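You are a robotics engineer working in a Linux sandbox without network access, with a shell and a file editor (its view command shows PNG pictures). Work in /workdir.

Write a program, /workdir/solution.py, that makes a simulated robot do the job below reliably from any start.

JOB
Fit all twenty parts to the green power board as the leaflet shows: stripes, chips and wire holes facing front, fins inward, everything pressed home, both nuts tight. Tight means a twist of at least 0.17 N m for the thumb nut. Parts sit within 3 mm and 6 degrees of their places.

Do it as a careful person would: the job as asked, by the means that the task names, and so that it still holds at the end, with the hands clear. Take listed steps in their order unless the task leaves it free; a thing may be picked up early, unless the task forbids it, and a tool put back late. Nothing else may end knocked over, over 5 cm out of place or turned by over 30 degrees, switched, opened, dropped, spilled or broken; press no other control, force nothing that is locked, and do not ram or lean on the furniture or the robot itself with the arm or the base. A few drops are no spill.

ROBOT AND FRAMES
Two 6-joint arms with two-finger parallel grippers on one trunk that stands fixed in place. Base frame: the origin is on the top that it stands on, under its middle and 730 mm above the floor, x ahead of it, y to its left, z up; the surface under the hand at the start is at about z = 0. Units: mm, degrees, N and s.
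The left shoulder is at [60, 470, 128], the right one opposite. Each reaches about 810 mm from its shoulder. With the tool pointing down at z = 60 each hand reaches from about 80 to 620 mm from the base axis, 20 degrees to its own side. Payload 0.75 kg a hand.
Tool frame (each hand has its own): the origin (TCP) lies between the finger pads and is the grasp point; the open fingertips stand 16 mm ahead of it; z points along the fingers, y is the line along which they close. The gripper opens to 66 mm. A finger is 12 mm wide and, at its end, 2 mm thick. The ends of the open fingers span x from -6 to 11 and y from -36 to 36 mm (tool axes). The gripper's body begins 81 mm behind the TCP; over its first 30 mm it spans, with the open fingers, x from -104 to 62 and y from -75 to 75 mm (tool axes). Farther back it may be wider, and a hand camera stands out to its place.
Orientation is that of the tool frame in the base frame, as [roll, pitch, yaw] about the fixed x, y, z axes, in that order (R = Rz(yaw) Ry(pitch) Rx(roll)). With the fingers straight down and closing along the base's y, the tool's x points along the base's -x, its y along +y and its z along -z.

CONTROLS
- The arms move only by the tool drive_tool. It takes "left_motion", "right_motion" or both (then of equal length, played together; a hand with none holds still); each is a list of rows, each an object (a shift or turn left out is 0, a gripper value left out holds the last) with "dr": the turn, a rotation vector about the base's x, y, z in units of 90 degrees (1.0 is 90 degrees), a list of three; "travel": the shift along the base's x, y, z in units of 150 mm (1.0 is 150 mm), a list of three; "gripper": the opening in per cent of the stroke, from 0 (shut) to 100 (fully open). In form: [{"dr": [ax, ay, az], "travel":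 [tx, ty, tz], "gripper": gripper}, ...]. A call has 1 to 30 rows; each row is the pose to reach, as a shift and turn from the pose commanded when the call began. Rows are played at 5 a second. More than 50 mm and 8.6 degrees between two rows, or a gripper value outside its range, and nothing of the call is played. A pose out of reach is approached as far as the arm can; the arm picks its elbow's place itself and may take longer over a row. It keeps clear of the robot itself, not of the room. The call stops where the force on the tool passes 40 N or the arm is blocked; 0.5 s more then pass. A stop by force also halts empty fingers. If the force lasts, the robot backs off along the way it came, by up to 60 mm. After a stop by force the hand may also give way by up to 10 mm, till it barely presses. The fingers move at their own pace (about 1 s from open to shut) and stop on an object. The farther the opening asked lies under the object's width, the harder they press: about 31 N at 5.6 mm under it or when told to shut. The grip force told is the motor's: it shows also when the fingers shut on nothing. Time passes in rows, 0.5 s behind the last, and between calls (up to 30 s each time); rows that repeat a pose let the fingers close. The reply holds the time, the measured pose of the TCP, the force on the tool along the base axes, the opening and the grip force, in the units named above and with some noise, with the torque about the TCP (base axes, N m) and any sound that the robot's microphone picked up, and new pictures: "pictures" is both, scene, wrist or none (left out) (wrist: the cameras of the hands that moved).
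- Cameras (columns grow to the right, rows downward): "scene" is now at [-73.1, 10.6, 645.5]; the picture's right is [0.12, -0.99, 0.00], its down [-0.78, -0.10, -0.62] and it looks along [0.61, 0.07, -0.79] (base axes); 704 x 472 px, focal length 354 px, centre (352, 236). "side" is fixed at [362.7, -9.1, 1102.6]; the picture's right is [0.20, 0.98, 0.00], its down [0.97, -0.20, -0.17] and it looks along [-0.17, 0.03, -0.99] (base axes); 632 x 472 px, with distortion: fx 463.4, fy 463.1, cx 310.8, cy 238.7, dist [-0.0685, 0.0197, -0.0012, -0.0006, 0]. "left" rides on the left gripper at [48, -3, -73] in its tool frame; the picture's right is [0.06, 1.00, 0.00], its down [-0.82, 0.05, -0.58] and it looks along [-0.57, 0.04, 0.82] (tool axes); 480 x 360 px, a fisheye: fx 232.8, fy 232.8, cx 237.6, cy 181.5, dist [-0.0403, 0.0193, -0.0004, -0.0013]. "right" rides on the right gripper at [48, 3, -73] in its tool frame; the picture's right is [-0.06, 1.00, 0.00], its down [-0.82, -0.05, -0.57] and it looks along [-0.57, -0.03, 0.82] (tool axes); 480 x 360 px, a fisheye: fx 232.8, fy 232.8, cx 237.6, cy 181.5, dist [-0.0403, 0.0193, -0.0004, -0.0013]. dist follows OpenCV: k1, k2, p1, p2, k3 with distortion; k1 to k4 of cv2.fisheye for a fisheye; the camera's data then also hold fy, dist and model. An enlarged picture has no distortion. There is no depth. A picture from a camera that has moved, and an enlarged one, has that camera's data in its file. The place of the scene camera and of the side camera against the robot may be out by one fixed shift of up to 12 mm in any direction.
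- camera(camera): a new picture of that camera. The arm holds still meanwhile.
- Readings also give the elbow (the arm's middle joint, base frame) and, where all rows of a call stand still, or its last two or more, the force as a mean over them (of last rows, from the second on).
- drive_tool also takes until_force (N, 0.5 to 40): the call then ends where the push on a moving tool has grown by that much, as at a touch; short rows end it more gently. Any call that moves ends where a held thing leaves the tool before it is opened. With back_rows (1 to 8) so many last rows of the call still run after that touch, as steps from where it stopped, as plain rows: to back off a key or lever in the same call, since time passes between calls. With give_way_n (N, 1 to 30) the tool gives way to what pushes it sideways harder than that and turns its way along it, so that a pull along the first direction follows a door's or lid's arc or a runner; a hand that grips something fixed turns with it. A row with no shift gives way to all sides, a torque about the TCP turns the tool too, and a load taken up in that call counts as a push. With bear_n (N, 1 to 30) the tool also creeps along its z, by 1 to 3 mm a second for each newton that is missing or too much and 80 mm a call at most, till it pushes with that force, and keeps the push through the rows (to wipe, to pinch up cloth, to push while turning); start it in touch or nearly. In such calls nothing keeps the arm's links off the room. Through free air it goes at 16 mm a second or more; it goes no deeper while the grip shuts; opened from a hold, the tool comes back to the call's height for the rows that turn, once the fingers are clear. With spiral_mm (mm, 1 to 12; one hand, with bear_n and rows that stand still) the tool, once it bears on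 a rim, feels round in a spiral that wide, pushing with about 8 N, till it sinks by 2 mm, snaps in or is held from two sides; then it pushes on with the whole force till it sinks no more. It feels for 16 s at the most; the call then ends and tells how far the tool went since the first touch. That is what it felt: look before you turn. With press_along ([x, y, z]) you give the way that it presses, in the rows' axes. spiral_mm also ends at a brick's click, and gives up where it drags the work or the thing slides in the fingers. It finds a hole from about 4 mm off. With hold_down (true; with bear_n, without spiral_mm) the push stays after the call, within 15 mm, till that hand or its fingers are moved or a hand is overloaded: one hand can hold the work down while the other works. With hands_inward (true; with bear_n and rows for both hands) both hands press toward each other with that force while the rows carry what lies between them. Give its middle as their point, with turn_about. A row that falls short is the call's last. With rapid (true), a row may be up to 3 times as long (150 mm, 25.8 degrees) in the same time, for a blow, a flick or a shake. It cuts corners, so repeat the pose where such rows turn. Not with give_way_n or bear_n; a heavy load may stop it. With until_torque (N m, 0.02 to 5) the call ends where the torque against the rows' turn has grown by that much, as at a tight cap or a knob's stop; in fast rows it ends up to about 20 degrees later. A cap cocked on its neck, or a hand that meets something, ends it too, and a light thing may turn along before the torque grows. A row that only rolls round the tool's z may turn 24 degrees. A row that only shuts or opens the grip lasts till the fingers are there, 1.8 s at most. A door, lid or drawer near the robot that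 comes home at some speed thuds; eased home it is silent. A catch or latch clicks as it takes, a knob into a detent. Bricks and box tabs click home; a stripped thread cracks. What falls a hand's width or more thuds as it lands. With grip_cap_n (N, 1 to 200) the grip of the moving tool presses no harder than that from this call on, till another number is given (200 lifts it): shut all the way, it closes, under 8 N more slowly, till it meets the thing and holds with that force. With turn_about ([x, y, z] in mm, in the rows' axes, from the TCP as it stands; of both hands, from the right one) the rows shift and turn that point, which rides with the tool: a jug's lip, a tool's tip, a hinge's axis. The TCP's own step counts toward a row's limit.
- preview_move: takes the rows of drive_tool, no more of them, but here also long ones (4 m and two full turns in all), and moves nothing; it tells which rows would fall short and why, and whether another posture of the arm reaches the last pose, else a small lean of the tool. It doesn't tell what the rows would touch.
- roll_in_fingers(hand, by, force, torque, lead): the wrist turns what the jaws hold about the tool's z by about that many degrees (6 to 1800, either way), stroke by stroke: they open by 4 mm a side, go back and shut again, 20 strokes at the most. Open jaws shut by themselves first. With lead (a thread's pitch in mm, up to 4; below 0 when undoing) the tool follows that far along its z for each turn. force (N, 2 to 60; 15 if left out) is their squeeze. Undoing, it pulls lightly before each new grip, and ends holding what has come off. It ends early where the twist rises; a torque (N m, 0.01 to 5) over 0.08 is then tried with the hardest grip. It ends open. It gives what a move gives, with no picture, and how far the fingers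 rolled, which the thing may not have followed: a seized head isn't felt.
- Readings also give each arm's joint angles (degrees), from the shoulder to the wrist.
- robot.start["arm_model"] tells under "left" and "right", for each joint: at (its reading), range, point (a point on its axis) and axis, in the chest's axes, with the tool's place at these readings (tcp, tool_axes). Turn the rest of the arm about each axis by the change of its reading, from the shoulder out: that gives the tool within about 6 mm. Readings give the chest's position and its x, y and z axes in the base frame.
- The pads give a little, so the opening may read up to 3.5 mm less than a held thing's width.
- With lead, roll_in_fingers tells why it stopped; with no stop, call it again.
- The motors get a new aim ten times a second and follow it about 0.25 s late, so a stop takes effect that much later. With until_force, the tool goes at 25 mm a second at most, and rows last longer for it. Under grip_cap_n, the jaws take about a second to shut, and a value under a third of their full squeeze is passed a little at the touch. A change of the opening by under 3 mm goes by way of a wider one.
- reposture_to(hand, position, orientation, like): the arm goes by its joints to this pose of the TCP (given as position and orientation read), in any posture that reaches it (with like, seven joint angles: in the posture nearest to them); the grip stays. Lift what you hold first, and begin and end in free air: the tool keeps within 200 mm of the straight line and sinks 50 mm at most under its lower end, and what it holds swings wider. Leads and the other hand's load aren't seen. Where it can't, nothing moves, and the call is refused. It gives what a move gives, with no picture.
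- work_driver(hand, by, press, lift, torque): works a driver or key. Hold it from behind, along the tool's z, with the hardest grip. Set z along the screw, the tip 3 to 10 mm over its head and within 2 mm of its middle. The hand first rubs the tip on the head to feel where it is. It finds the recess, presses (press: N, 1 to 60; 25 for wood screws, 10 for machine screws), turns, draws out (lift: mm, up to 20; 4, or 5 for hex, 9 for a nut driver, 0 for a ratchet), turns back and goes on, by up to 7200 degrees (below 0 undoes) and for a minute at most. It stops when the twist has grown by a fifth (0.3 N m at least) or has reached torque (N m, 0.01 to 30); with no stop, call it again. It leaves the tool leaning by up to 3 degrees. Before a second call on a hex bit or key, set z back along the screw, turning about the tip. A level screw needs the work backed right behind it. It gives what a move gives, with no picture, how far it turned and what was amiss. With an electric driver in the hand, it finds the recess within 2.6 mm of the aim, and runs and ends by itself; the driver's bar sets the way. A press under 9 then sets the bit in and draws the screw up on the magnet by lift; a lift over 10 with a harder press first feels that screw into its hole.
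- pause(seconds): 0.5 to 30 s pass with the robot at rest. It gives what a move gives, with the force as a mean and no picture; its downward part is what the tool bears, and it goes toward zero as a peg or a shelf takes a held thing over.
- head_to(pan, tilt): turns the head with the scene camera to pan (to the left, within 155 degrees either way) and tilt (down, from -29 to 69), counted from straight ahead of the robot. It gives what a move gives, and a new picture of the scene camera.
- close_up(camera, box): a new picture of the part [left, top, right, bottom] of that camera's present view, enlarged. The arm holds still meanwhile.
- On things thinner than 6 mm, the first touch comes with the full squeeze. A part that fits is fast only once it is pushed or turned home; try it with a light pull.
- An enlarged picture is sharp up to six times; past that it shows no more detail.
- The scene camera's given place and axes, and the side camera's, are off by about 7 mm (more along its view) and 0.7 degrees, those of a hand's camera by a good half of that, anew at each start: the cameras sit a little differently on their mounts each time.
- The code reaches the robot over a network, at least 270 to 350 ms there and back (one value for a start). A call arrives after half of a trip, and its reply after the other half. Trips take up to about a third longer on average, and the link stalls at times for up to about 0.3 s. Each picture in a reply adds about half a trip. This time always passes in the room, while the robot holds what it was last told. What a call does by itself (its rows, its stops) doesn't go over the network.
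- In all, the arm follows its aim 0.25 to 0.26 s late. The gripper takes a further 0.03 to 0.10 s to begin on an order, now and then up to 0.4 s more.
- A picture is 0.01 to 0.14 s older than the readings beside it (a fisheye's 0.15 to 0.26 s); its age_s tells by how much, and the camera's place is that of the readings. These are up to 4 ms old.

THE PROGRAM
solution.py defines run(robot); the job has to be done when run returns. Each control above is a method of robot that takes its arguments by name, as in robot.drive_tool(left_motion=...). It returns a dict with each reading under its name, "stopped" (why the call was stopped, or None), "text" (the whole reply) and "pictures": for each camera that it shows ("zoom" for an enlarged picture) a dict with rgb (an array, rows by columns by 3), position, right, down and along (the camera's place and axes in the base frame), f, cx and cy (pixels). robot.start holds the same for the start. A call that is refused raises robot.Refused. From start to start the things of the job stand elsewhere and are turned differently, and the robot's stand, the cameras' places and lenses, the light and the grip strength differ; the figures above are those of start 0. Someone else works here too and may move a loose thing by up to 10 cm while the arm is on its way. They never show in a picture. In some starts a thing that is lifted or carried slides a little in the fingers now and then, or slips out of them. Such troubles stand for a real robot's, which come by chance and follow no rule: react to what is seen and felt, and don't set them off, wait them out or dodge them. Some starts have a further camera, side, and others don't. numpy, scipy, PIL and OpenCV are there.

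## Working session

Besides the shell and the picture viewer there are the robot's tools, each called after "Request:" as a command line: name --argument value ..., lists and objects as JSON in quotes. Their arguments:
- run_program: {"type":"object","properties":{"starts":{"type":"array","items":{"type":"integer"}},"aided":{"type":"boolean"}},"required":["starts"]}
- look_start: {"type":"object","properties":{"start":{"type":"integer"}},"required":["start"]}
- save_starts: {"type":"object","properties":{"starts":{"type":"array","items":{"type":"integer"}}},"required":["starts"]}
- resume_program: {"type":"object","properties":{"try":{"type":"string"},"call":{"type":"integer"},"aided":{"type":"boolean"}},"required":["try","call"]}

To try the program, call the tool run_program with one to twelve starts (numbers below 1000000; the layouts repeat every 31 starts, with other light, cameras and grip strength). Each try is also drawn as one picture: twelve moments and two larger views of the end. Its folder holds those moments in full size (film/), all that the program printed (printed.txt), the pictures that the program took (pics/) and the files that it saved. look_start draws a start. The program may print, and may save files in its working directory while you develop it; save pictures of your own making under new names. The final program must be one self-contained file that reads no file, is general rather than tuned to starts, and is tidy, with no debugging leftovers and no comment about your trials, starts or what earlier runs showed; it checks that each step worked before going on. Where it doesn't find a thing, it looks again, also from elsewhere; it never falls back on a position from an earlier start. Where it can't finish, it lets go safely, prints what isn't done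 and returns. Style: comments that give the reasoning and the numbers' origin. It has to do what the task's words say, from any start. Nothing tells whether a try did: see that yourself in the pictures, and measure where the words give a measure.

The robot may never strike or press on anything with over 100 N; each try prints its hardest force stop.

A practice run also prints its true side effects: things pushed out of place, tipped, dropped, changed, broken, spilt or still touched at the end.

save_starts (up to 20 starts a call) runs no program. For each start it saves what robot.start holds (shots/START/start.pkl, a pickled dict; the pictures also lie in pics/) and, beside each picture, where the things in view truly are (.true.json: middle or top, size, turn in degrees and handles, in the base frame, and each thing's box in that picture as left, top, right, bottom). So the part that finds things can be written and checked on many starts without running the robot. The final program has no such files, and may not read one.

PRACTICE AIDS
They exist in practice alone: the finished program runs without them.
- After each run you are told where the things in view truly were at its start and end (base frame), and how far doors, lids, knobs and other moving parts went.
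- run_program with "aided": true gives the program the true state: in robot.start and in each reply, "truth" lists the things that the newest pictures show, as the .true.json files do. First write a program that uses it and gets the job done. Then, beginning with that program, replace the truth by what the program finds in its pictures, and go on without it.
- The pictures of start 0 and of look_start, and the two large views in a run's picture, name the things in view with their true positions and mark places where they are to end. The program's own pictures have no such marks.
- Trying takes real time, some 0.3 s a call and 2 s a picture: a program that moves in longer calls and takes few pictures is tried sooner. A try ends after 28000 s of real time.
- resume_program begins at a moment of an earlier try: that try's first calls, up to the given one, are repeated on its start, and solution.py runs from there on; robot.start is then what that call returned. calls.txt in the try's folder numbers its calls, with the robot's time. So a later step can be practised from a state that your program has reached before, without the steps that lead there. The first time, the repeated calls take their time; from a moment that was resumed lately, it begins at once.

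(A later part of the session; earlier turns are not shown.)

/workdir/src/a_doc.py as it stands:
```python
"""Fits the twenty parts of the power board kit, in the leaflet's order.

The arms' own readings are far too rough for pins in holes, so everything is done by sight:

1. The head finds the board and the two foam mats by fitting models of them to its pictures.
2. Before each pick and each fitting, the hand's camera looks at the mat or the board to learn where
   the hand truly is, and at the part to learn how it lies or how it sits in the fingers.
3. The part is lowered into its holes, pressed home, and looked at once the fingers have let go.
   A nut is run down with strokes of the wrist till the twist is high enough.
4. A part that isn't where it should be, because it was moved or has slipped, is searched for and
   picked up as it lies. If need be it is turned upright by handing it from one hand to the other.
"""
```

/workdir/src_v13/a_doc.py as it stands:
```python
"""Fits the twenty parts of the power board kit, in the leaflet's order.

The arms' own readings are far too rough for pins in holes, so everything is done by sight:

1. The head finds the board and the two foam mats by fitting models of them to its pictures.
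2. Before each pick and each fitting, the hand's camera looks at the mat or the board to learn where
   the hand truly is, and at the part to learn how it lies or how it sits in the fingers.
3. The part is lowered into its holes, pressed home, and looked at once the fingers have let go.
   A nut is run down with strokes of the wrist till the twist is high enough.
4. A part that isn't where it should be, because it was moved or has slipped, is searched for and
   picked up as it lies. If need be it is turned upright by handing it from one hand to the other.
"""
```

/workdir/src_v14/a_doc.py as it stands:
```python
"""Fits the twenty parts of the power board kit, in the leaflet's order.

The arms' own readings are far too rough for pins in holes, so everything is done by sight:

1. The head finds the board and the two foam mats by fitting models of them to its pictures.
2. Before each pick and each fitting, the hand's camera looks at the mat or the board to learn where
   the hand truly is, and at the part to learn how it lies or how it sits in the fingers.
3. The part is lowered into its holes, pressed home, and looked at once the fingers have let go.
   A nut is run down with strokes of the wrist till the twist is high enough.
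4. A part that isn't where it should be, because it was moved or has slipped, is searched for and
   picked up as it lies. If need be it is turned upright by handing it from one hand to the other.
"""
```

Request:
run_program --starts '[74,75,76,77,78,79,80,81,82,83,84,85]'

```text
start 74: the program ran to its end; ended at 2087 s after 1171 calls; force stops 0; side effects: none; picture: runs/047_start74/film.png
truly, at the start (base frame, mm): transistor heat sink middle [325.0, 446.0, 32.0], turned -86.0 degrees; transistor heat sink middle [333.0, 315.0, 32.0], turned -86.0 degrees; cooling fan middle [403.0, 314.0, 39.0], turned 4.0 degrees; clamp bar middle [395.0, 435.0, 19.0], turned -86.0 degrees; film capacitor middle [262.0, 471.0, 24.0], turned -86.0 degrees; film capacitor middle [267.0, 402.0, 24.0], turned -86.0 degrees; large transformer middle [439.0, -227.0, 33.0], turned -78.0 degrees; small transformer middle [388.0, -361.0, 24.0], turned -78.0 degrees; ring choke middle [457.0, -313.0, 31.0], turned 12.0 degrees; relay middle [322.0, -371.0, 22.0], turned -78.0 degrees; thumb nut middle [271.0, 337.0, 22.0], turned -86.0 degrees; thumb nut middle [275.0, 278.0, 22.0], turned -86.0 degrees; striped capacitor middle [201.0, 467.0, 34.0], turned -86.0 degrees; striped capacitor middle [205.0, 404.0, 34.0], turned 4.0 degrees; striped capacitor middle [210.0, 340.0, 34.0], turned 94.0 degrees; striped capacitor middle [214.0, 277.0, 34.0], turned -86.0 degrees
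truly, at the end (base frame, mm): transistor heat sink middle [437.0, 130.0, 40.0], turned -90.0 degrees; transistor heat sink middle [383.0, 130.0, 40.0], turned 90.0 degrees; cooling fan middle [410.0, 194.0, 47.0], turned 90.0 degrees; clamp bar middle [411.0, 130.0, 68.0], turned -90.0 degrees; film capacitor middle [338.0, 170.0, 32.0], turned -90.0 degrees; film capacitor middle [338.0, 112.0, 32.0], turned -90.0 degrees; large transformer middle [422.0, 34.0, 41.0], turned -90.0 degrees; small transformer middle [348.0, 54.0, 32.0], turned -90.0 degrees; ring choke middle [434.0, -39.0, 39.0], turned 89.0 degrees; relay middle [388.0, -39.0, 30.0], turned -90.0 degrees; thumb nut middle [410.0, 160.0, 81.0], turned -99.0 degrees; thumb nut middle [410.0, 100.0, 81.0], turned -144.0 degrees; striped capacitor middle [290.0, 185.0, 42.0], turned -90.0 degrees; striped capacitor middle [291.0, 143.0, 42.0], turned -90.0 degrees; striped capacitor middle [291.0, 100.0, 42.0], turned -90.0 degrees; striped capacitor middle [290.0, 59.0, 42.0], turned -90.0 degrees
TROUBLE 164 terminal block DROPPED on purpose
TROUBLE 404 front heat sink it does not sit right
TROUBLE 430 front heat sink it does not sit right
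TROUBLE 485 clamp bar no bearings
TROUBLE 522 clamp bar DROPPED on purpose
TROUBLE 882 striped capacitor 4 DROPPED on purpose
TROUBLE 917 striped capacitor 4 it lies another way round
TROUBLE 925 striped capacitor 4 it lies another way round
TROUBLE 956 striped capacitor 4 it lies another way round
TROUBLE 1036 striped capacitor 4 out of reach

start 75: the program ran to its end; ended at 1813 s after 954 calls; force stops 0; side effects: none; picture: runs/047_start75/film.png
truly, at the start (base frame, mm): transistor heat sink middle [384.0, 437.0, 32.0], turned -90.0 degrees; transistor heat sink middle [384.0, 306.0, 32.0], turned -90.0 degrees; cooling fan middle [453.0, 301.0, 39.0], turned 0.0 degrees; clamp bar middle [453.0, 422.0, 19.0], turned -90.0 degrees; film capacitor middle [323.0, 466.0, 24.0], turned -90.0 degrees; film capacitor middle [323.0, 397.0, 24.0], turned -90.0 degrees; large transformer middle [397.0, -251.0, 33.0], turned -79.0 degrees; small transformer middle [344.0, -385.0, 24.0], turned -79.0 degrees; ring choke middle [414.0, -338.0, 31.0], turned 11.0 degrees; relay middle [279.0, -394.0, 22.0], turned -79.0 degrees; thumb nut middle [323.0, 332.0, 22.0], turned -90.0 degrees; thumb nut middle [324.0, 272.0, 22.0], turned -90.0 degrees; striped capacitor middle [262.0, 466.0, 34.0], turned -90.0 degrees; striped capacitor middle [262.0, 403.0, 34.0], turned 0.0 degrees; striped capacitor middle [262.0, 339.0, 34.0], turned 90.0 degrees; striped capacitor middle [262.0, 275.0, 34.0], turned -90.0 degrees
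truly, at the end (base frame, mm): transistor heat sink middle [387.0, 80.0, 40.0], turned -90.0 degrees; transistor heat sink middle [333.0, 80.0, 40.0], turned 90.0 degrees; cooling fan middle [359.0, 145.0, 47.0], turned 90.0 degrees; clamp bar middle [361.0, 80.0, 68.0], turned -90.0 degrees; film capacitor middle [288.0, 120.0, 32.0], turned -90.0 degrees; film capacitor middle [288.0, 62.0, 32.0], turned -90.0 degrees; large transformer middle [372.0, -16.0, 41.0], turned -90.0 degrees; small transformer middle [298.0, 4.0, 32.0], turned -90.0 degrees; ring choke middle [384.0, -89.0, 39.0], turned 90.0 degrees; relay middle [338.0, -89.0, 30.0], turned -90.0 degrees; thumb nut middle [360.0, 110.0, 81.0], turned -111.0 degrees; thumb nut middle [360.0, 50.0, 81.0], turned -176.0 degrees; striped capacitor middle [240.0, 135.0, 42.0], turned -90.0 degrees; striped capacitor middle [240.0, 93.0, 42.0], turned -90.0 degrees; striped capacitor middle [241.0, 51.0, 42.0], turned -90.0 degrees; striped capacitor middle [240.0, 9.0, 42.0], turned -90.0 degrees
TROUBLE 212 ring choke DROPPED on purpose
TROUBLE 252 ring choke the fingers did not get it
TROUBLE 340 large transformer DROPPED on purpose
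TROUBLE 625 left thumb nut DROPPED on purpose

start 76: the program ran to its end; ended at 1940 s after 1024 calls; force stops 0; side effects: none; picture: runs/047_start76/film.png
truly, at the start (base frame, mm): transistor heat sink middle [344.0, 413.0, 32.0], turned -82.0 degrees; transistor heat sink middle [363.0, 284.0, 32.0], turned -82.0 degrees; cooling fan middle [432.0, 288.0, 39.0], turned 8.0 degrees; clamp bar middle [415.0, 408.0, 19.0], turned -82.0 degrees; film capacitor middle [280.0, 433.0, 24.0], turned -82.0 degrees; film capacitor middle [290.0, 365.0, 24.0], turned -82.0 degrees; large transformer middle [374.0, -276.0, 33.0], turned -83.0 degrees; small transformer middle [312.0, -405.0, 24.0], turned -83.0 degrees; ring choke middle [385.0, -363.0, 31.0], turned 7.0 degrees; relay middle [246.0, -409.0, 22.0], turned -83.0 degrees; thumb nut middle [299.0, 301.0, 22.0], turned -82.0 degrees; thumb nut middle [308.0, 242.0, 22.0], turned -82.0 degrees; striped capacitor middle [219.0, 425.0, 34.0], turned -82.0 degrees; striped capacitor middle [228.0, 362.0, 34.0], turned 8.0 degrees; striped capacitor middle [238.0, 299.0, 34.0], turned 98.0 degrees; striped capacitor middle [247.0, 236.0, 34.0], turned -82.0 degrees
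truly, at the end (base frame, mm): transistor heat sink middle [437.0, 80.0, 40.0], turned -90.0 degrees; transistor heat sink middle [383.0, 80.0, 40.0], turned 90.0 degrees; cooling fan middle [410.0, 145.0, 47.0], turned 90.0 degrees; clamp bar middle [410.0, 81.0, 68.0], turned -90.0 degrees; film capacitor middle [338.0, 120.0, 32.0], turned -90.0 degrees; film capacitor middle [338.0, 62.0, 32.0], turned -90.0 degrees; large transformer middle [422.0, -16.0, 41.0], turned -90.0 degrees; small transformer middle [348.0, 4.0, 32.0], turned -90.0 degrees; ring choke middle [434.0, -88.0, 39.0], turned 90.0 degrees; relay middle [388.0, -89.0, 30.0], turned -90.0 degrees; thumb nut middle [410.0, 110.0, 81.0], turned -148.0 degrees; thumb nut middle [410.0, 50.0, 81.0], turned -150.0 degrees; striped capacitor middle [290.0, 135.0, 42.0], turned -90.0 degrees; striped capacitor middle [290.0, 93.0, 42.0], turned -90.0 degrees; striped capacitor middle [291.0, 51.0, 42.0], turned -90.0 degrees; striped capacitor middle [290.0, 9.0, 42.0], turned -90.0 degrees
TROUBLE 74 small transformer DROPPED on purpose
TROUBLE 273 ring choke DROPPED on purpose
TROUBLE 314 ring choke the fingers did not get it
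TROUBLE 899 blue card DROPPED on purpose
TROUBLE 941 blue card the robot refused: it found no way there; nothing moved
TROUBLE 941 blue card the robot refused: it found no way there; nothing moved

start 77: the program ran to its end; ended at 1689 s after 948 calls; force stops 0; side effects: none; picture: runs/047_start77/film.png
truly, at the start (base frame, mm): transistor heat sink middle [338.0, 453.0, 32.0], turned -91.0 degrees; transistor heat sink middle [336.0, 322.0, 32.0], turned -91.0 degrees; cooling fan middle [405.0, 316.0, 39.0], turned -1.0 degrees; clamp bar middle [407.0, 437.0, 19.0], turned -91.0 degrees; film capacitor middle [278.0, 483.0, 24.0], turned -91.0 degrees; film capacitor middle [277.0, 414.0, 24.0], turned -91.0 degrees; large transformer middle [375.0, -220.0, 33.0], turned -91.0 degrees; small transformer middle [295.0, -339.0, 24.0], turned -91.0 degrees; ring choke middle [374.0, -308.0, 31.0], turned -1.0 degrees; relay middle [229.0, -334.0, 22.0], turned -91.0 degrees; thumb nut middle [276.0, 350.0, 22.0], turned -91.0 degrees; thumb nut middle [275.0, 290.0, 22.0], turned -91.0 degrees; striped capacitor middle [217.0, 485.0, 34.0], turned -91.0 degrees; striped capacitor middle [216.0, 421.0, 34.0], turned -1.0 degrees; striped capacitor middle [215.0, 358.0, 34.0], turned 89.0 degrees; striped capacitor middle [214.0, 294.0, 34.0], turned -91.0 degrees
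truly, at the end (base frame, mm): transistor heat sink middle [436.0, 130.0, 40.0], turned -90.0 degrees; transistor heat sink middle [384.0, 130.0, 40.0], turned 90.0 degrees; cooling fan middle [410.0, 195.0, 47.0], turned 90.0 degrees; clamp bar middle [410.0, 130.0, 68.0], turned -90.0 degrees; film capacitor middle [338.0, 170.0, 32.0], turned 90.0 degrees; film capacitor middle [338.0, 112.0, 32.0], turned -90.0 degrees; large transformer middle [422.0, 34.0, 41.0], turned -90.0 degrees; small transformer middle [348.0, 54.0, 32.0], turned -90.0 degrees; ring choke middle [434.0, -39.0, 39.0], turned 90.0 degrees; relay middle [388.0, -39.0, 30.0], turned -90.0 degrees; thumb nut middle [410.0, 160.0, 81.0], turned -158.0 degrees; thumb nut middle [410.0, 100.0, 81.0], turned -146.0 degrees; striped capacitor middle [291.0, 184.0, 42.0], turned -90.0 degrees; striped capacitor middle [290.0, 143.0, 42.0], turned -90.0 degrees; striped capacitor middle [290.0, 101.0, 42.0], turned -90.0 degrees; striped capacitor middle [290.0, 59.0, 42.0], turned -90.0 degrees
TROUBLE 135 left film capacitor DROPPED on purpose
TROUBLE 378 rear heat sink DROPPED on purpose
TROUBLE 474 front heat sink DROPPED on purpose

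start 78: the program ran to its end; ended at 1711 s after 1022 calls; force stops 0; side effects: none; picture: runs/047_start78/film.png
truly, at the start (base frame, mm): transistor heat sink middle [313.0, 416.0, 32.0], turned -74.0 degrees; transistor heat sink middle [350.0, 290.0, 32.0], turned -74.0 degrees; cooling fan middle [418.0, 304.0, 39.0], turned 16.0 degrees; clamp bar middle [384.0, 420.0, 19.0], turned -74.0 degrees; film capacitor middle [246.0, 427.0, 24.0], turned -74.0 degrees; film capacitor middle [266.0, 360.0, 24.0], turned -74.0 degrees; large transformer middle [348.0, -252.0, 33.0], turned -83.0 degrees; small transformer middle [285.0, -381.0, 24.0], turned -83.0 degrees; ring choke middle [358.0, -339.0, 31.0], turned 7.0 degrees; relay middle [219.0, -385.0, 22.0], turned -83.0 degrees; thumb nut middle [284.0, 298.0, 22.0], turned -74.0 degrees; thumb nut middle [301.0, 241.0, 22.0], turned -74.0 degrees; striped capacitor middle [187.0, 410.0, 34.0], turned -74.0 degrees; striped capacitor middle [205.0, 349.0, 34.0], turned 16.0 degrees; striped capacitor middle [223.0, 288.0, 34.0], turned 106.0 degrees; striped capacitor middle [241.0, 227.0, 34.0], turned -74.0 degrees
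truly, at the end (base frame, mm): transistor heat sink middle [436.0, 80.0, 40.0], turned -90.0 degrees; transistor heat sink middle [383.0, 80.0, 40.0], turned 90.0 degrees; cooling fan middle [410.0, 145.0, 47.0], turned 90.0 degrees; clamp bar middle [410.0, 80.0, 68.0], turned 90.0 degrees; film capacitor middle [338.0, 120.0, 32.0], turned -90.0 degrees; film capacitor middle [338.0, 62.0, 32.0], turned -90.0 degrees; large transformer middle [422.0, -16.0, 41.0], turned -90.0 degrees; small transformer middle [348.0, 4.0, 32.0], turned -90.0 degrees; ring choke middle [434.0, -89.0, 39.0], turned 90.0 degrees; relay middle [388.0, -89.0, 30.0], turned -90.0 degrees; thumb nut middle [410.0, 110.0, 81.0], turned -146.0 degrees; thumb nut middle [410.0, 50.0, 81.0], turned -118.0 degrees; striped capacitor middle [291.0, 136.0, 42.0], turned -90.0 degrees; striped capacitor middle [290.0, 93.0, 42.0], turned -90.0 degrees; striped capacitor middle [290.0, 50.0, 42.0], turned -90.0 degrees; striped capacitor middle [290.0, 9.0, 42.0], turned -90.0 degrees
TROUBLE 41 relay DROPPED on purpose
TROUBLE 293 large transformer DROPPED on purpose
TROUBLE 545 clamp bar DROPPED on purpose

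start 79: the program ran to its end; ended at 1740 s after 1002 calls; force stops 0; side effects: none; picture: runs/047_start79/film.png
truly, at the start (base frame, mm): transistor heat sink middle [338.0, 404.0, 32.0], turned -101.0 degrees; transistor heat sink middle [314.0, 275.0, 32.0], turned -101.0 degrees; cooling fan middle [381.0, 257.0, 39.0], turned -11.0 degrees; clamp bar middle [403.0, 376.0, 19.0], turned -101.0 degrees; film capacitor middle [284.0, 444.0, 24.0], turned -101.0 degrees; film capacitor middle [271.0, 376.0, 24.0], turned -101.0 degrees; large transformer middle [293.0, -237.0, 33.0], turned -87.0 degrees; small transformer middle [221.0, -361.0, 24.0], turned -87.0 degrees; ring choke middle [297.0, -325.0, 31.0], turned 3.0 degrees; relay middle [155.0, -361.0, 22.0], turned -87.0 degrees; thumb nut middle [259.0, 313.0, 22.0], turned -101.0 degrees; thumb nut middle [248.0, 254.0, 22.0], turned -101.0 degrees; striped capacitor middle [224.0, 456.0, 34.0], turned -101.0 degrees; striped capacitor middle [212.0, 394.0, 34.0], turned -11.0 degrees; striped capacitor middle [201.0, 331.0, 34.0], turned 79.0 degrees; striped capacitor middle [189.0, 268.0, 34.0], turned -101.0 degrees
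truly, at the end (base frame, mm): transistor heat sink middle [386.0, 80.0, 40.0], turned -90.0 degrees; transistor heat sink middle [333.0, 80.0, 40.0], turned 90.0 degrees; cooling fan middle [360.0, 145.0, 47.0], turned 89.0 degrees; clamp bar middle [360.0, 79.0, 68.0], turned -91.0 degrees; film capacitor middle [288.0, 120.0, 32.0], turned -90.0 degrees; film capacitor middle [288.0, 62.0, 32.0], turned -90.0 degrees; large transformer middle [372.0, -16.0, 41.0], turned -90.0 degrees; small transformer middle [298.0, 4.0, 32.0], turned -90.0 degrees; ring choke middle [384.0, -89.0, 39.0], turned 90.0 degrees; relay middle [338.0, -89.0, 30.0], turned -90.0 degrees; thumb nut middle [360.0, 110.0, 81.0], turned -151.0 degrees; thumb nut middle [360.0, 50.0, 81.0], turned -148.0 degrees; striped capacitor middle [241.0, 135.0, 42.0], turned -90.0 degrees; striped capacitor middle [240.0, 93.0, 42.0], turned -90.0 degrees; striped capacitor middle [241.0, 51.0, 42.0], turned -90.0 degrees; striped capacitor middle [240.0, 9.0, 42.0], turned -90.0 degrees
TROUBLE 44 relay the fingers did not get down to it
TROUBLE 388 rear heat sink DROPPED on purpose
TROUBLE 478 clamp bar DROPPED on purpose
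TROUBLE 504 clamp bar the fingers did not get down to it
TROUBLE 790 striped capacitor 2 DROPPED on purpose
TROUBLE 816 striped capacitor 2 it lies another way round
TROUBLE 825 striped capacitor 2 it lies another way round

start 80: the program ran to its end; ended at 1830 s after 1026 calls; force stops 0; side effects: none; picture: runs/047_start80/film.png
truly, at the start (base frame, mm): transistor heat sink middle [340.0, 470.0, 32.0], turned -81.0 degrees; transistor heat sink middle [359.0, 341.0, 32.0], turned -81.0 degrees; cooling fan middle [429.0, 346.0, 39.0], turned 9.0 degrees; clamp bar middle [411.0, 465.0, 19.0], turned -81.0 degrees; film capacitor middle [276.0, 490.0, 24.0], turned -81.0 degrees; film capacitor middle [286.0, 422.0, 24.0], turned -81.0 degrees; large transformer middle [420.0, -245.0, 33.0], turned -93.0 degrees; small transformer middle [337.0, -362.0, 24.0], turned -93.0 degrees; ring choke middle [416.0, -333.0, 31.0], turned -3.0 degrees; relay middle [271.0, -356.0, 22.0], turned -93.0 degrees; thumb nut middle [296.0, 358.0, 22.0], turned -81.0 degrees; thumb nut middle [305.0, 299.0, 22.0], turned -81.0 degrees; striped capacitor middle [215.0, 482.0, 34.0], turned -81.0 degrees; striped capacitor middle [224.0, 419.0, 34.0], turned 9.0 degrees; striped capacitor middle [234.0, 356.0, 34.0], turned 99.0 degrees; striped capacitor middle [244.0, 293.0, 34.0], turned -81.0 degrees
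truly, at the end (base frame, mm): transistor heat sink middle [437.0, 130.0, 40.0], turned -90.0 degrees; transistor heat sink middle [384.0, 130.0, 40.0], turned 90.0 degrees; cooling fan middle [409.0, 196.0, 47.0], turned 90.0 degrees; clamp bar middle [411.0, 129.0, 68.0], turned -90.0 degrees; film capacitor middle [338.0, 170.0, 32.0], turned 90.0 degrees; film capacitor middle [338.0, 112.0, 32.0], turned -90.0 degrees; large transformer middle [422.0, 34.0, 41.0], turned -90.0 degrees; small transformer middle [348.0, 54.0, 32.0], turned -90.0 degrees; ring choke middle [434.0, -39.0, 39.0], turned 90.0 degrees; relay middle [388.0, -39.0, 30.0], turned -90.0 degrees; thumb nut middle [410.0, 160.0, 81.0], turned -148.0 degrees; thumb nut middle [410.0, 100.0, 81.0], turned -143.0 degrees; striped capacitor middle [290.0, 185.0, 42.0], turned -90.0 degrees; striped capacitor middle [291.0, 143.0, 42.0], turned -90.0 degrees; striped capacitor middle [291.0, 101.0, 42.0], turned -90.0 degrees; striped capacitor middle [290.0, 59.0, 42.0], turned -90.0 degrees
TROUBLE 133 left film capacitor DROPPED on purpose
TROUBLE 171 left film capacitor the other hand does not see it
TROUBLE 275 terminal block DROPPED on purpose
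TROUBLE 298 terminal block it is not where it was
TROUBLE 948 blue card DROPPED on purpose

start 81: the program ran to its end; ended at 1610 s after 949 calls; force stops 0; side effects: none; picture: runs/047_start81/film.png
truly, at the start (base frame, mm): transistor heat sink middle [318.0, 415.0, 32.0], turned -95.0 degrees; transistor heat sink middle [305.0, 284.0, 32.0], turned -95.0 degrees; cooling fan middle [374.0, 272.0, 39.0], turned -5.0 degrees; clamp bar middle [385.0, 393.0, 19.0], turned -95.0 degrees; film capacitor middle [260.0, 449.0, 24.0], turned -95.0 degrees; film capacitor middle [254.0, 380.0, 24.0], turned -95.0 degrees; large transformer middle [342.0, -265.0, 33.0], turned -71.0 degrees; small transformer middle [307.0, -404.0, 24.0], turned -71.0 degrees; ring choke middle [370.0, -348.0, 31.0], turned 19.0 degrees; relay middle [243.0, -422.0, 22.0], turned -71.0 degrees; thumb nut middle [248.0, 316.0, 22.0], turned -95.0 degrees; thumb nut middle [242.0, 257.0, 22.0], turned -95.0 degrees; striped capacitor middle [199.0, 456.0, 34.0], turned -95.0 degrees; striped capacitor middle [193.0, 393.0, 34.0], turned -5.0 degrees; striped capacitor middle [187.0, 329.0, 34.0], turned 85.0 degrees; striped capacitor middle [181.0, 266.0, 34.0], turned -95.0 degrees
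truly, at the end (base frame, mm): transistor heat sink middle [386.0, 80.0, 40.0], turned -90.0 degrees; transistor heat sink middle [334.0, 80.0, 40.0], turned 90.0 degrees; cooling fan middle [361.0, 145.0, 47.0], turned 90.0 degrees; clamp bar middle [360.0, 80.0, 68.0], turned -90.0 degrees; film capacitor middle [288.0, 120.0, 32.0], turned -90.0 degrees; film capacitor middle [288.0, 62.0, 32.0], turned -90.0 degrees; large transformer middle [372.0, -16.0, 41.0], turned -90.0 degrees; small transformer middle [298.0, 4.0, 32.0], turned -90.0 degrees; ring choke middle [384.0, -89.0, 39.0], turned 90.0 degrees; relay middle [338.0, -89.0, 30.0], turned -90.0 degrees; thumb nut middle [360.0, 110.0, 81.0], turned -98.0 degrees; thumb nut middle [360.0, 50.0, 81.0], turned -149.0 degrees; striped capacitor middle [240.0, 135.0, 42.0], turned -90.0 degrees; striped capacitor middle [240.0, 93.0, 42.0], turned -90.0 degrees; striped capacitor middle [240.0, 51.0, 42.0], turned -90.0 degrees; striped capacitor middle [240.0, 9.0, 42.0], turned -90.0 degrees
TROUBLE 163 terminal block DROPPED on purpose
TROUBLE 390 front heat sink DROPPED on purpose
TROUBLE 420 front heat sink the fingers did not get it
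TROUBLE 504 clamp bar DROPPED on purpose

start 82: the program ran to its end; ended at 2094 s after 1046 calls; force stops 0; side effects: none; picture: runs/047_start82/film.png
truly, at the start (base frame, mm): transistor heat sink middle [321.0, 436.0, 32.0], turned -88.0 degrees; transistor heat sink middle [325.0, 305.0, 32.0], turned -88.0 degrees; cooling fan middle [394.0, 302.0, 39.0], turned 2.0 degrees; clamp bar middle [391.0, 423.0, 19.0], turned -88.0 degrees; film capacitor middle [260.0, 463.0, 24.0], turned -88.0 degrees; film capacitor middle [262.0, 394.0, 24.0], turned -88.0 degrees; large transformer middle [418.0, -290.0, 33.0], turned -95.0 degrees; small transformer middle [331.0, -404.0, 24.0], turned -95.0 degrees; ring choke middle [411.0, -378.0, 31.0], turned -5.0 degrees; relay middle [266.0, -395.0, 22.0], turned -95.0 degrees; thumb nut middle [264.0, 330.0, 22.0], turned -88.0 degrees; thumb nut middle [266.0, 270.0, 22.0], turned -88.0 degrees; striped capacitor middle [198.0, 462.0, 34.0], turned -88.0 degrees; striped capacitor middle [200.0, 399.0, 34.0], turned 2.0 degrees; striped capacitor middle [202.0, 335.0, 34.0], turned 92.0 degrees; striped capacitor middle [204.0, 271.0, 34.0], turned -88.0 degrees
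truly, at the end (base frame, mm): transistor heat sink middle [386.0, 80.0, 40.0], turned -91.0 degrees; transistor heat sink middle [333.0, 80.0, 40.0], turned 90.0 degrees; cooling fan middle [359.0, 144.0, 47.0], turned 90.0 degrees; clamp bar middle [360.0, 79.0, 68.0], turned -90.0 degrees; film capacitor middle [288.0, 120.0, 32.0], turned -90.0 degrees; film capacitor middle [288.0, 62.0, 32.0], turned -90.0 degrees; large transformer middle [372.0, -16.0, 41.0], turned 90.0 degrees; small transformer middle [298.0, 4.0, 32.0], turned -90.0 degrees; ring choke middle [384.0, -89.0, 39.0], turned 90.0 degrees; relay middle [338.0, -89.0, 30.0], turned -90.0 degrees; thumb nut middle [360.0, 110.0, 81.0], turned -152.0 degrees; thumb nut middle [360.0, 50.0, 81.0], turned -148.0 degrees; striped capacitor middle [240.0, 135.0, 42.0], turned -90.0 degrees; striped capacitor middle [240.0, 93.0, 42.0], turned -90.0 degrees; striped capacitor middle [240.0, 51.0, 42.0], turned -90.0 degrees; striped capacitor middle [240.0, 9.0, 42.0], turned -90.0 degrees
TROUBLE 69 small transformer DROPPED on purpose
TROUBLE 274 large transformer DROPPED on purpose
TROUBLE 389 rear heat sink DROPPED on purpose
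TROUBLE 419 rear heat sink it is not where it was
TROUBLE 443 rear heat sink it is not where it was
TROUBLE 469 rear heat sink it is not where it was
TROUBLE 503 rear heat sink it is not where it was

start 83: the program ran to its end; ended at 1701 s after 939 calls; force stops 0; side effects: none; picture: runs/047_start83/film.png
truly, at the start (base frame, mm): transistor heat sink middle [364.0, 466.0, 32.0], turned -90.0 degrees; transistor heat sink middle [365.0, 335.0, 32.0], turned -90.0 degrees; cooling fan middle [434.0, 330.0, 39.0], turned 0.0 degrees; clamp bar middle [433.0, 451.0, 19.0], turned -90.0 degrees; film capacitor middle [303.0, 495.0, 24.0], turned -90.0 degrees; film capacitor middle [304.0, 426.0, 24.0], turned -90.0 degrees; large transformer middle [321.0, -200.0, 33.0], turned -64.0 degrees; small transformer middle [304.0, -343.0, 24.0], turned -64.0 degrees; ring choke middle [360.0, -279.0, 31.0], turned 26.0 degrees; relay middle [243.0, -369.0, 22.0], turned -64.0 degrees; thumb nut middle [304.0, 362.0, 22.0], turned -90.0 degrees; thumb nut middle [304.0, 302.0, 22.0], turned -90.0 degrees; striped capacitor middle [242.0, 496.0, 34.0], turned -90.0 degrees; striped capacitor middle [242.0, 432.0, 34.0], turned 0.0 degrees; striped capacitor middle [243.0, 369.0, 34.0], turned 90.0 degrees; striped capacitor middle [243.0, 305.0, 34.0], turned -90.0 degrees
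truly, at the end (base frame, mm): transistor heat sink middle [436.0, 130.0, 40.0], turned -90.0 degrees; transistor heat sink middle [384.0, 130.0, 40.0], turned 90.0 degrees; cooling fan middle [410.0, 195.0, 47.0], turned 90.0 degrees; clamp bar middle [411.0, 129.0, 68.0], turned -90.0 degrees; film capacitor middle [338.0, 170.0, 32.0], turned 90.0 degrees; film capacitor middle [338.0, 112.0, 32.0], turned -90.0 degrees; large transformer middle [422.0, 34.0, 41.0], turned -90.0 degrees; small transformer middle [348.0, 54.0, 32.0], turned -91.0 degrees; ring choke middle [434.0, -39.0, 39.0], turned 90.0 degrees; relay middle [388.0, -39.0, 30.0], turned -90.0 degrees; thumb nut middle [410.0, 160.0, 81.0], turned -109.0 degrees; thumb nut middle [410.0, 100.0, 81.0], turned -87.0 degrees; striped capacitor middle [291.0, 185.0, 42.0], turned -90.0 degrees; striped capacitor middle [290.0, 143.0, 42.0], turned -90.0 degrees; striped capacitor middle [291.0, 101.0, 42.0], turned -90.0 degrees; striped capacitor middle [290.0, 59.0, 42.0], turned -90.0 degrees
TROUBLE 136 left film capacitor DROPPED on purpose
TROUBLE 436 clamp bar DROPPED on purpose
TROUBLE 725 striped capacitor 3 DROPPED on purpose
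TROUBLE 751 striped capacitor 3 it lies another way round
TROUBLE 788 striped capacitor 3 it is held the wrong way round

start 84: the program ran to its end; ended at 1983 s after 1072 calls; force stops 0; side effects: pb cap3 on the floor; picture: runs/047_start84/film.png
truly, at the start (base frame, mm): transistor heat sink middle [354.0, 413.0, 32.0], turned -96.0 degrees; transistor heat sink middle [340.0, 283.0, 32.0], turned -96.0 degrees; cooling fan middle [408.0, 270.0, 39.0], turned -6.0 degrees; clamp bar middle [421.0, 390.0, 19.0], turned -96.0 degrees; film capacitor middle [297.0, 449.0, 24.0], turned -96.0 degrees; film capacitor middle [290.0, 380.0, 24.0], turned -96.0 degrees; large transformer middle [313.0, -278.0, 33.0], turned -76.0 degrees; small transformer middle [267.0, -414.0, 24.0], turned -76.0 degrees; ring choke middle [335.0, -363.0, 31.0], turned 14.0 degrees; relay middle [203.0, -427.0, 22.0], turned -76.0 degrees; thumb nut middle [283.0, 316.0, 22.0], turned -96.0 degrees; thumb nut middle [276.0, 256.0, 22.0], turned -96.0 degrees; striped capacitor middle [237.0, 456.0, 34.0], turned -96.0 degrees; striped capacitor middle [230.0, 393.0, 34.0], turned -6.0 degrees; striped capacitor middle [223.0, 330.0, 34.0], turned 84.0 degrees; striped capacitor middle [216.0, 266.0, 34.0], turned -96.0 degrees
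truly, at the end (base frame, mm): transistor heat sink middle [386.0, 80.0, 40.0], turned -90.0 degrees; transistor heat sink middle [333.0, 80.0, 40.0], turned 90.0 degrees; cooling fan middle [361.0, 144.0, 47.0], turned 90.0 degrees; clamp bar middle [360.0, 80.0, 68.0], turned -90.0 degrees; film capacitor middle [288.0, 120.0, 32.0], turned -90.0 degrees; film capacitor middle [288.0, 62.0, 32.0], turned -90.0 degrees; large transformer middle [372.0, -16.0, 41.0], turned 90.0 degrees; small transformer middle [298.0, 4.0, 32.0], turned -90.0 degrees; ring choke middle [384.0, -89.0, 39.0], turned -90.0 degrees; relay middle [338.0, -89.0, 30.0], turned -90.0 degrees; thumb nut middle [360.0, 110.0, 81.0], turned -160.0 degrees; thumb nut middle [360.0, 50.0, 81.0], turned -148.0 degrees; striped capacitor middle [237.0, 456.0, 34.0], turned -96.0 degrees; striped capacitor middle [230.0, 393.0, 34.0], turned -6.0 degrees; striped capacitor middle [223.0, 330.0, 34.0], turned 84.0 degrees; striped capacitor middle [-350.0, 213.0, -715.0], turned -130.0 degrees
TROUBLE 255 large transformer DROPPED on purpose
TROUBLE 564 front heat sink DROPPED on purpose
TROUBLE 844 striped capacitor 1 DROPPED on purpose
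TROUBLE 917 striped capacitor 1 it is nowhere to be seen
TROUBLE 990 striped capacitor 1 it is nowhere to be seen
TROUBLE 1068 striped capacitor 1 it is nowhere to be seen
Stopped: striped capacitor 1: it is nowhere to be seen
Not fitted: striped capacitor 1, striped capacitor 2, striped capacitor 3, striped capacitor 4, red card, blue card

start 85: the program ran to its end; ended at 1331 s after 581 calls; force stops 0; side effects: none; picture: runs/047_start85/film.png
truly, at the start (base frame, mm): transistor heat sink middle [335.0, 425.0, 32.0], turned -84.0 degrees; transistor heat sink middle [347.0, 295.0, 32.0], turned -84.0 degrees; cooling fan middle [417.0, 296.0, 39.0], turned 6.0 degrees; clamp bar middle [405.0, 416.0, 19.0], turned -84.0 degrees; film capacitor middle [272.0, 448.0, 24.0], turned -84.0 degrees; film capacitor middle [278.0, 379.0, 24.0], turned -84.0 degrees; large transformer middle [467.0, -240.0, 33.0], turned -89.0 degrees; small transformer middle [391.0, -363.0, 24.0], turned -89.0 degrees; ring choke middle [469.0, -328.0, 31.0], turned 1.0 degrees; relay middle [325.0, -361.0, 22.0], turned -89.0 degrees; thumb nut middle [284.0, 315.0, 22.0], turned -84.0 degrees; thumb nut middle [290.0, 256.0, 22.0], turned -84.0 degrees; striped capacitor middle [211.0, 443.0, 34.0], turned -84.0 degrees; striped capacitor middle [217.0, 380.0, 34.0], turned 6.0 degrees; striped capacitor middle [223.0, 317.0, 34.0], turned 96.0 degrees; striped capacitor middle [229.0, 253.0, 34.0], turned -84.0 degrees
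truly, at the end (base frame, mm): transistor heat sink middle [486.0, 22.0, 26.0], turned 90.0 degrees; transistor heat sink middle [347.0, 295.0, 32.0], turned -84.0 degrees; cooling fan middle [410.0, 145.0, 47.0], turned 90.0 degrees; clamp bar middle [405.0, 416.0, 19.0], turned -84.0 degrees; film capacitor middle [338.0, 120.0, 32.0], turned -90.0 degrees; film capacitor middle [338.0, 62.0, 32.0], turned -90.0 degrees; large transformer middle [422.0, -16.0, 41.0], turned -90.0 degrees; small transformer middle [348.0, 4.0, 32.0], turned -90.0 degrees; ring choke middle [434.0, -89.0, 39.0], turned 91.0 degrees; relay middle [388.0, -89.0, 30.0], turned -90.0 degrees; thumb nut middle [284.0, 315.0, 22.0], turned -84.0 degrees; thumb nut middle [290.0, 256.0, 22.0], turned -84.0 degrees; striped capacitor middle [211.0, 443.0, 34.0], turned -84.0 degrees; striped capacitor middle [217.0, 380.0, 34.0], turned 6.0 degrees; striped capacitor middle [223.0, 317.0, 34.0], turned 96.0 degrees; striped capacitor middle [229.0, 253.0, 34.0], turned -84.0 degrees
TROUBLE 168 terminal block DROPPED on purpose
TROUBLE 191 terminal block it lies another way round
TROUBLE 358 rear heat sink DROPPED on purpose
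TROUBLE 375 rear heat sink no grip reaches it
TROUBLE 392 rear heat sink no grip reaches it
TROUBLE 409 rear heat sink no grip reaches it
TROUBLE 426 rear heat sink no grip reaches it
TROUBLE 443 rear heat sink no grip reaches it
TROUBLE 460 rear heat sink no grip reaches it
TROUBLE 477 rear heat sink no grip reaches it
TROUBLE 494 rear heat sink no grip reaches it
TROUBLE 511 rear heat sink no grip reaches it
TROUBLE 528 rear heat sink no grip reaches it
TROUBLE 545 rear heat sink no grip reaches it
TROUBLE 562 rear heat sink no grip reaches it
TROUBLE 579 rear heat sink no grip reaches it
Stopped: rear heat sink: no grip reaches it
Not fitted: rear heat sink, front heat sink, clamp bar, right thumb nut, left thumb nut, striped capacitor 1, striped capacitor 2, striped capacitor 3, striped capacitor 4, red card, blue card
```

```bash
cd /workdir && python tidy.py && wc -l solution.py && ls && ls src dev exp | head -120
```

```text
unused: ['_', '__init__', 'run']
undefined: []
2302 lines; longest 135 ; over 135: []
[]
2301 solution.py
build.py
dev
exp
mont.py
pics
runs
shots
solution.py
src
src_v1
src_v10
src_v11
src_v12
src_v13
src_v14
src_v2
src_v3
src_v4
src_v5
src_v6
src_v7
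src_v8
src_v9
start0
tidy.py
tmp
dev:
an1.py
an2.py
an3.py
an4.py
an5.py
an6.py
an7.py
bench_loc.py
cards.py
cases.py
col.py
dbg52.py
e3.py
e4.py
e5.py
e6.py
e7.py
e8.py
e9.py
ed.py
edge.py
edge2.py
edit1.py
edit2.py
edit3.py
edit4.py
edit5.py
ends.py
errm.py
f_board.py
f_board2.py
f_board3.py
f_fing.py
f_mat.py
f_mat2.py
f_mat3.py
hit.py
hold.py
holds.py
holds2.py
hyst.py
ids.txt
insp.py
kin0.py
layout.py
leaf.py
lg.sh
lib.py
loc.py
multi.py
mv.py
mv2.py
mv3.py
nut1.py
nut2.py
nut3.py
nut4.py
off.py
old_sink.py
one.py
one2.py
one3.py
params.json
pins_eval.py
plan.py
plan2.py
plot.py
qual.py
reach.py
reach1.py
res.py
retr.py
rl.py
rl2.py
rt.py
show.py
sink_eval.py
snap.py
spi.py
t1.py
t2.py
t52.py
t7.py
t_room.py
tcards.py
tfit.py
top.py
vis0.py
x13.py
x_b.py
x_base.py
x_fuse.py
x_leaf.py

exp:
drop.py
e1.py
e10.py
e11.py
e12.py
e13.py
e14.py
e15.py
e2.py
e3.py
e4.py
e5.py
e6.py
e7.py
e8.py
e9.py
full.py
fulldrop.py
nogrip.py
stair.py

src:
a_doc.py
a_geo.py
```

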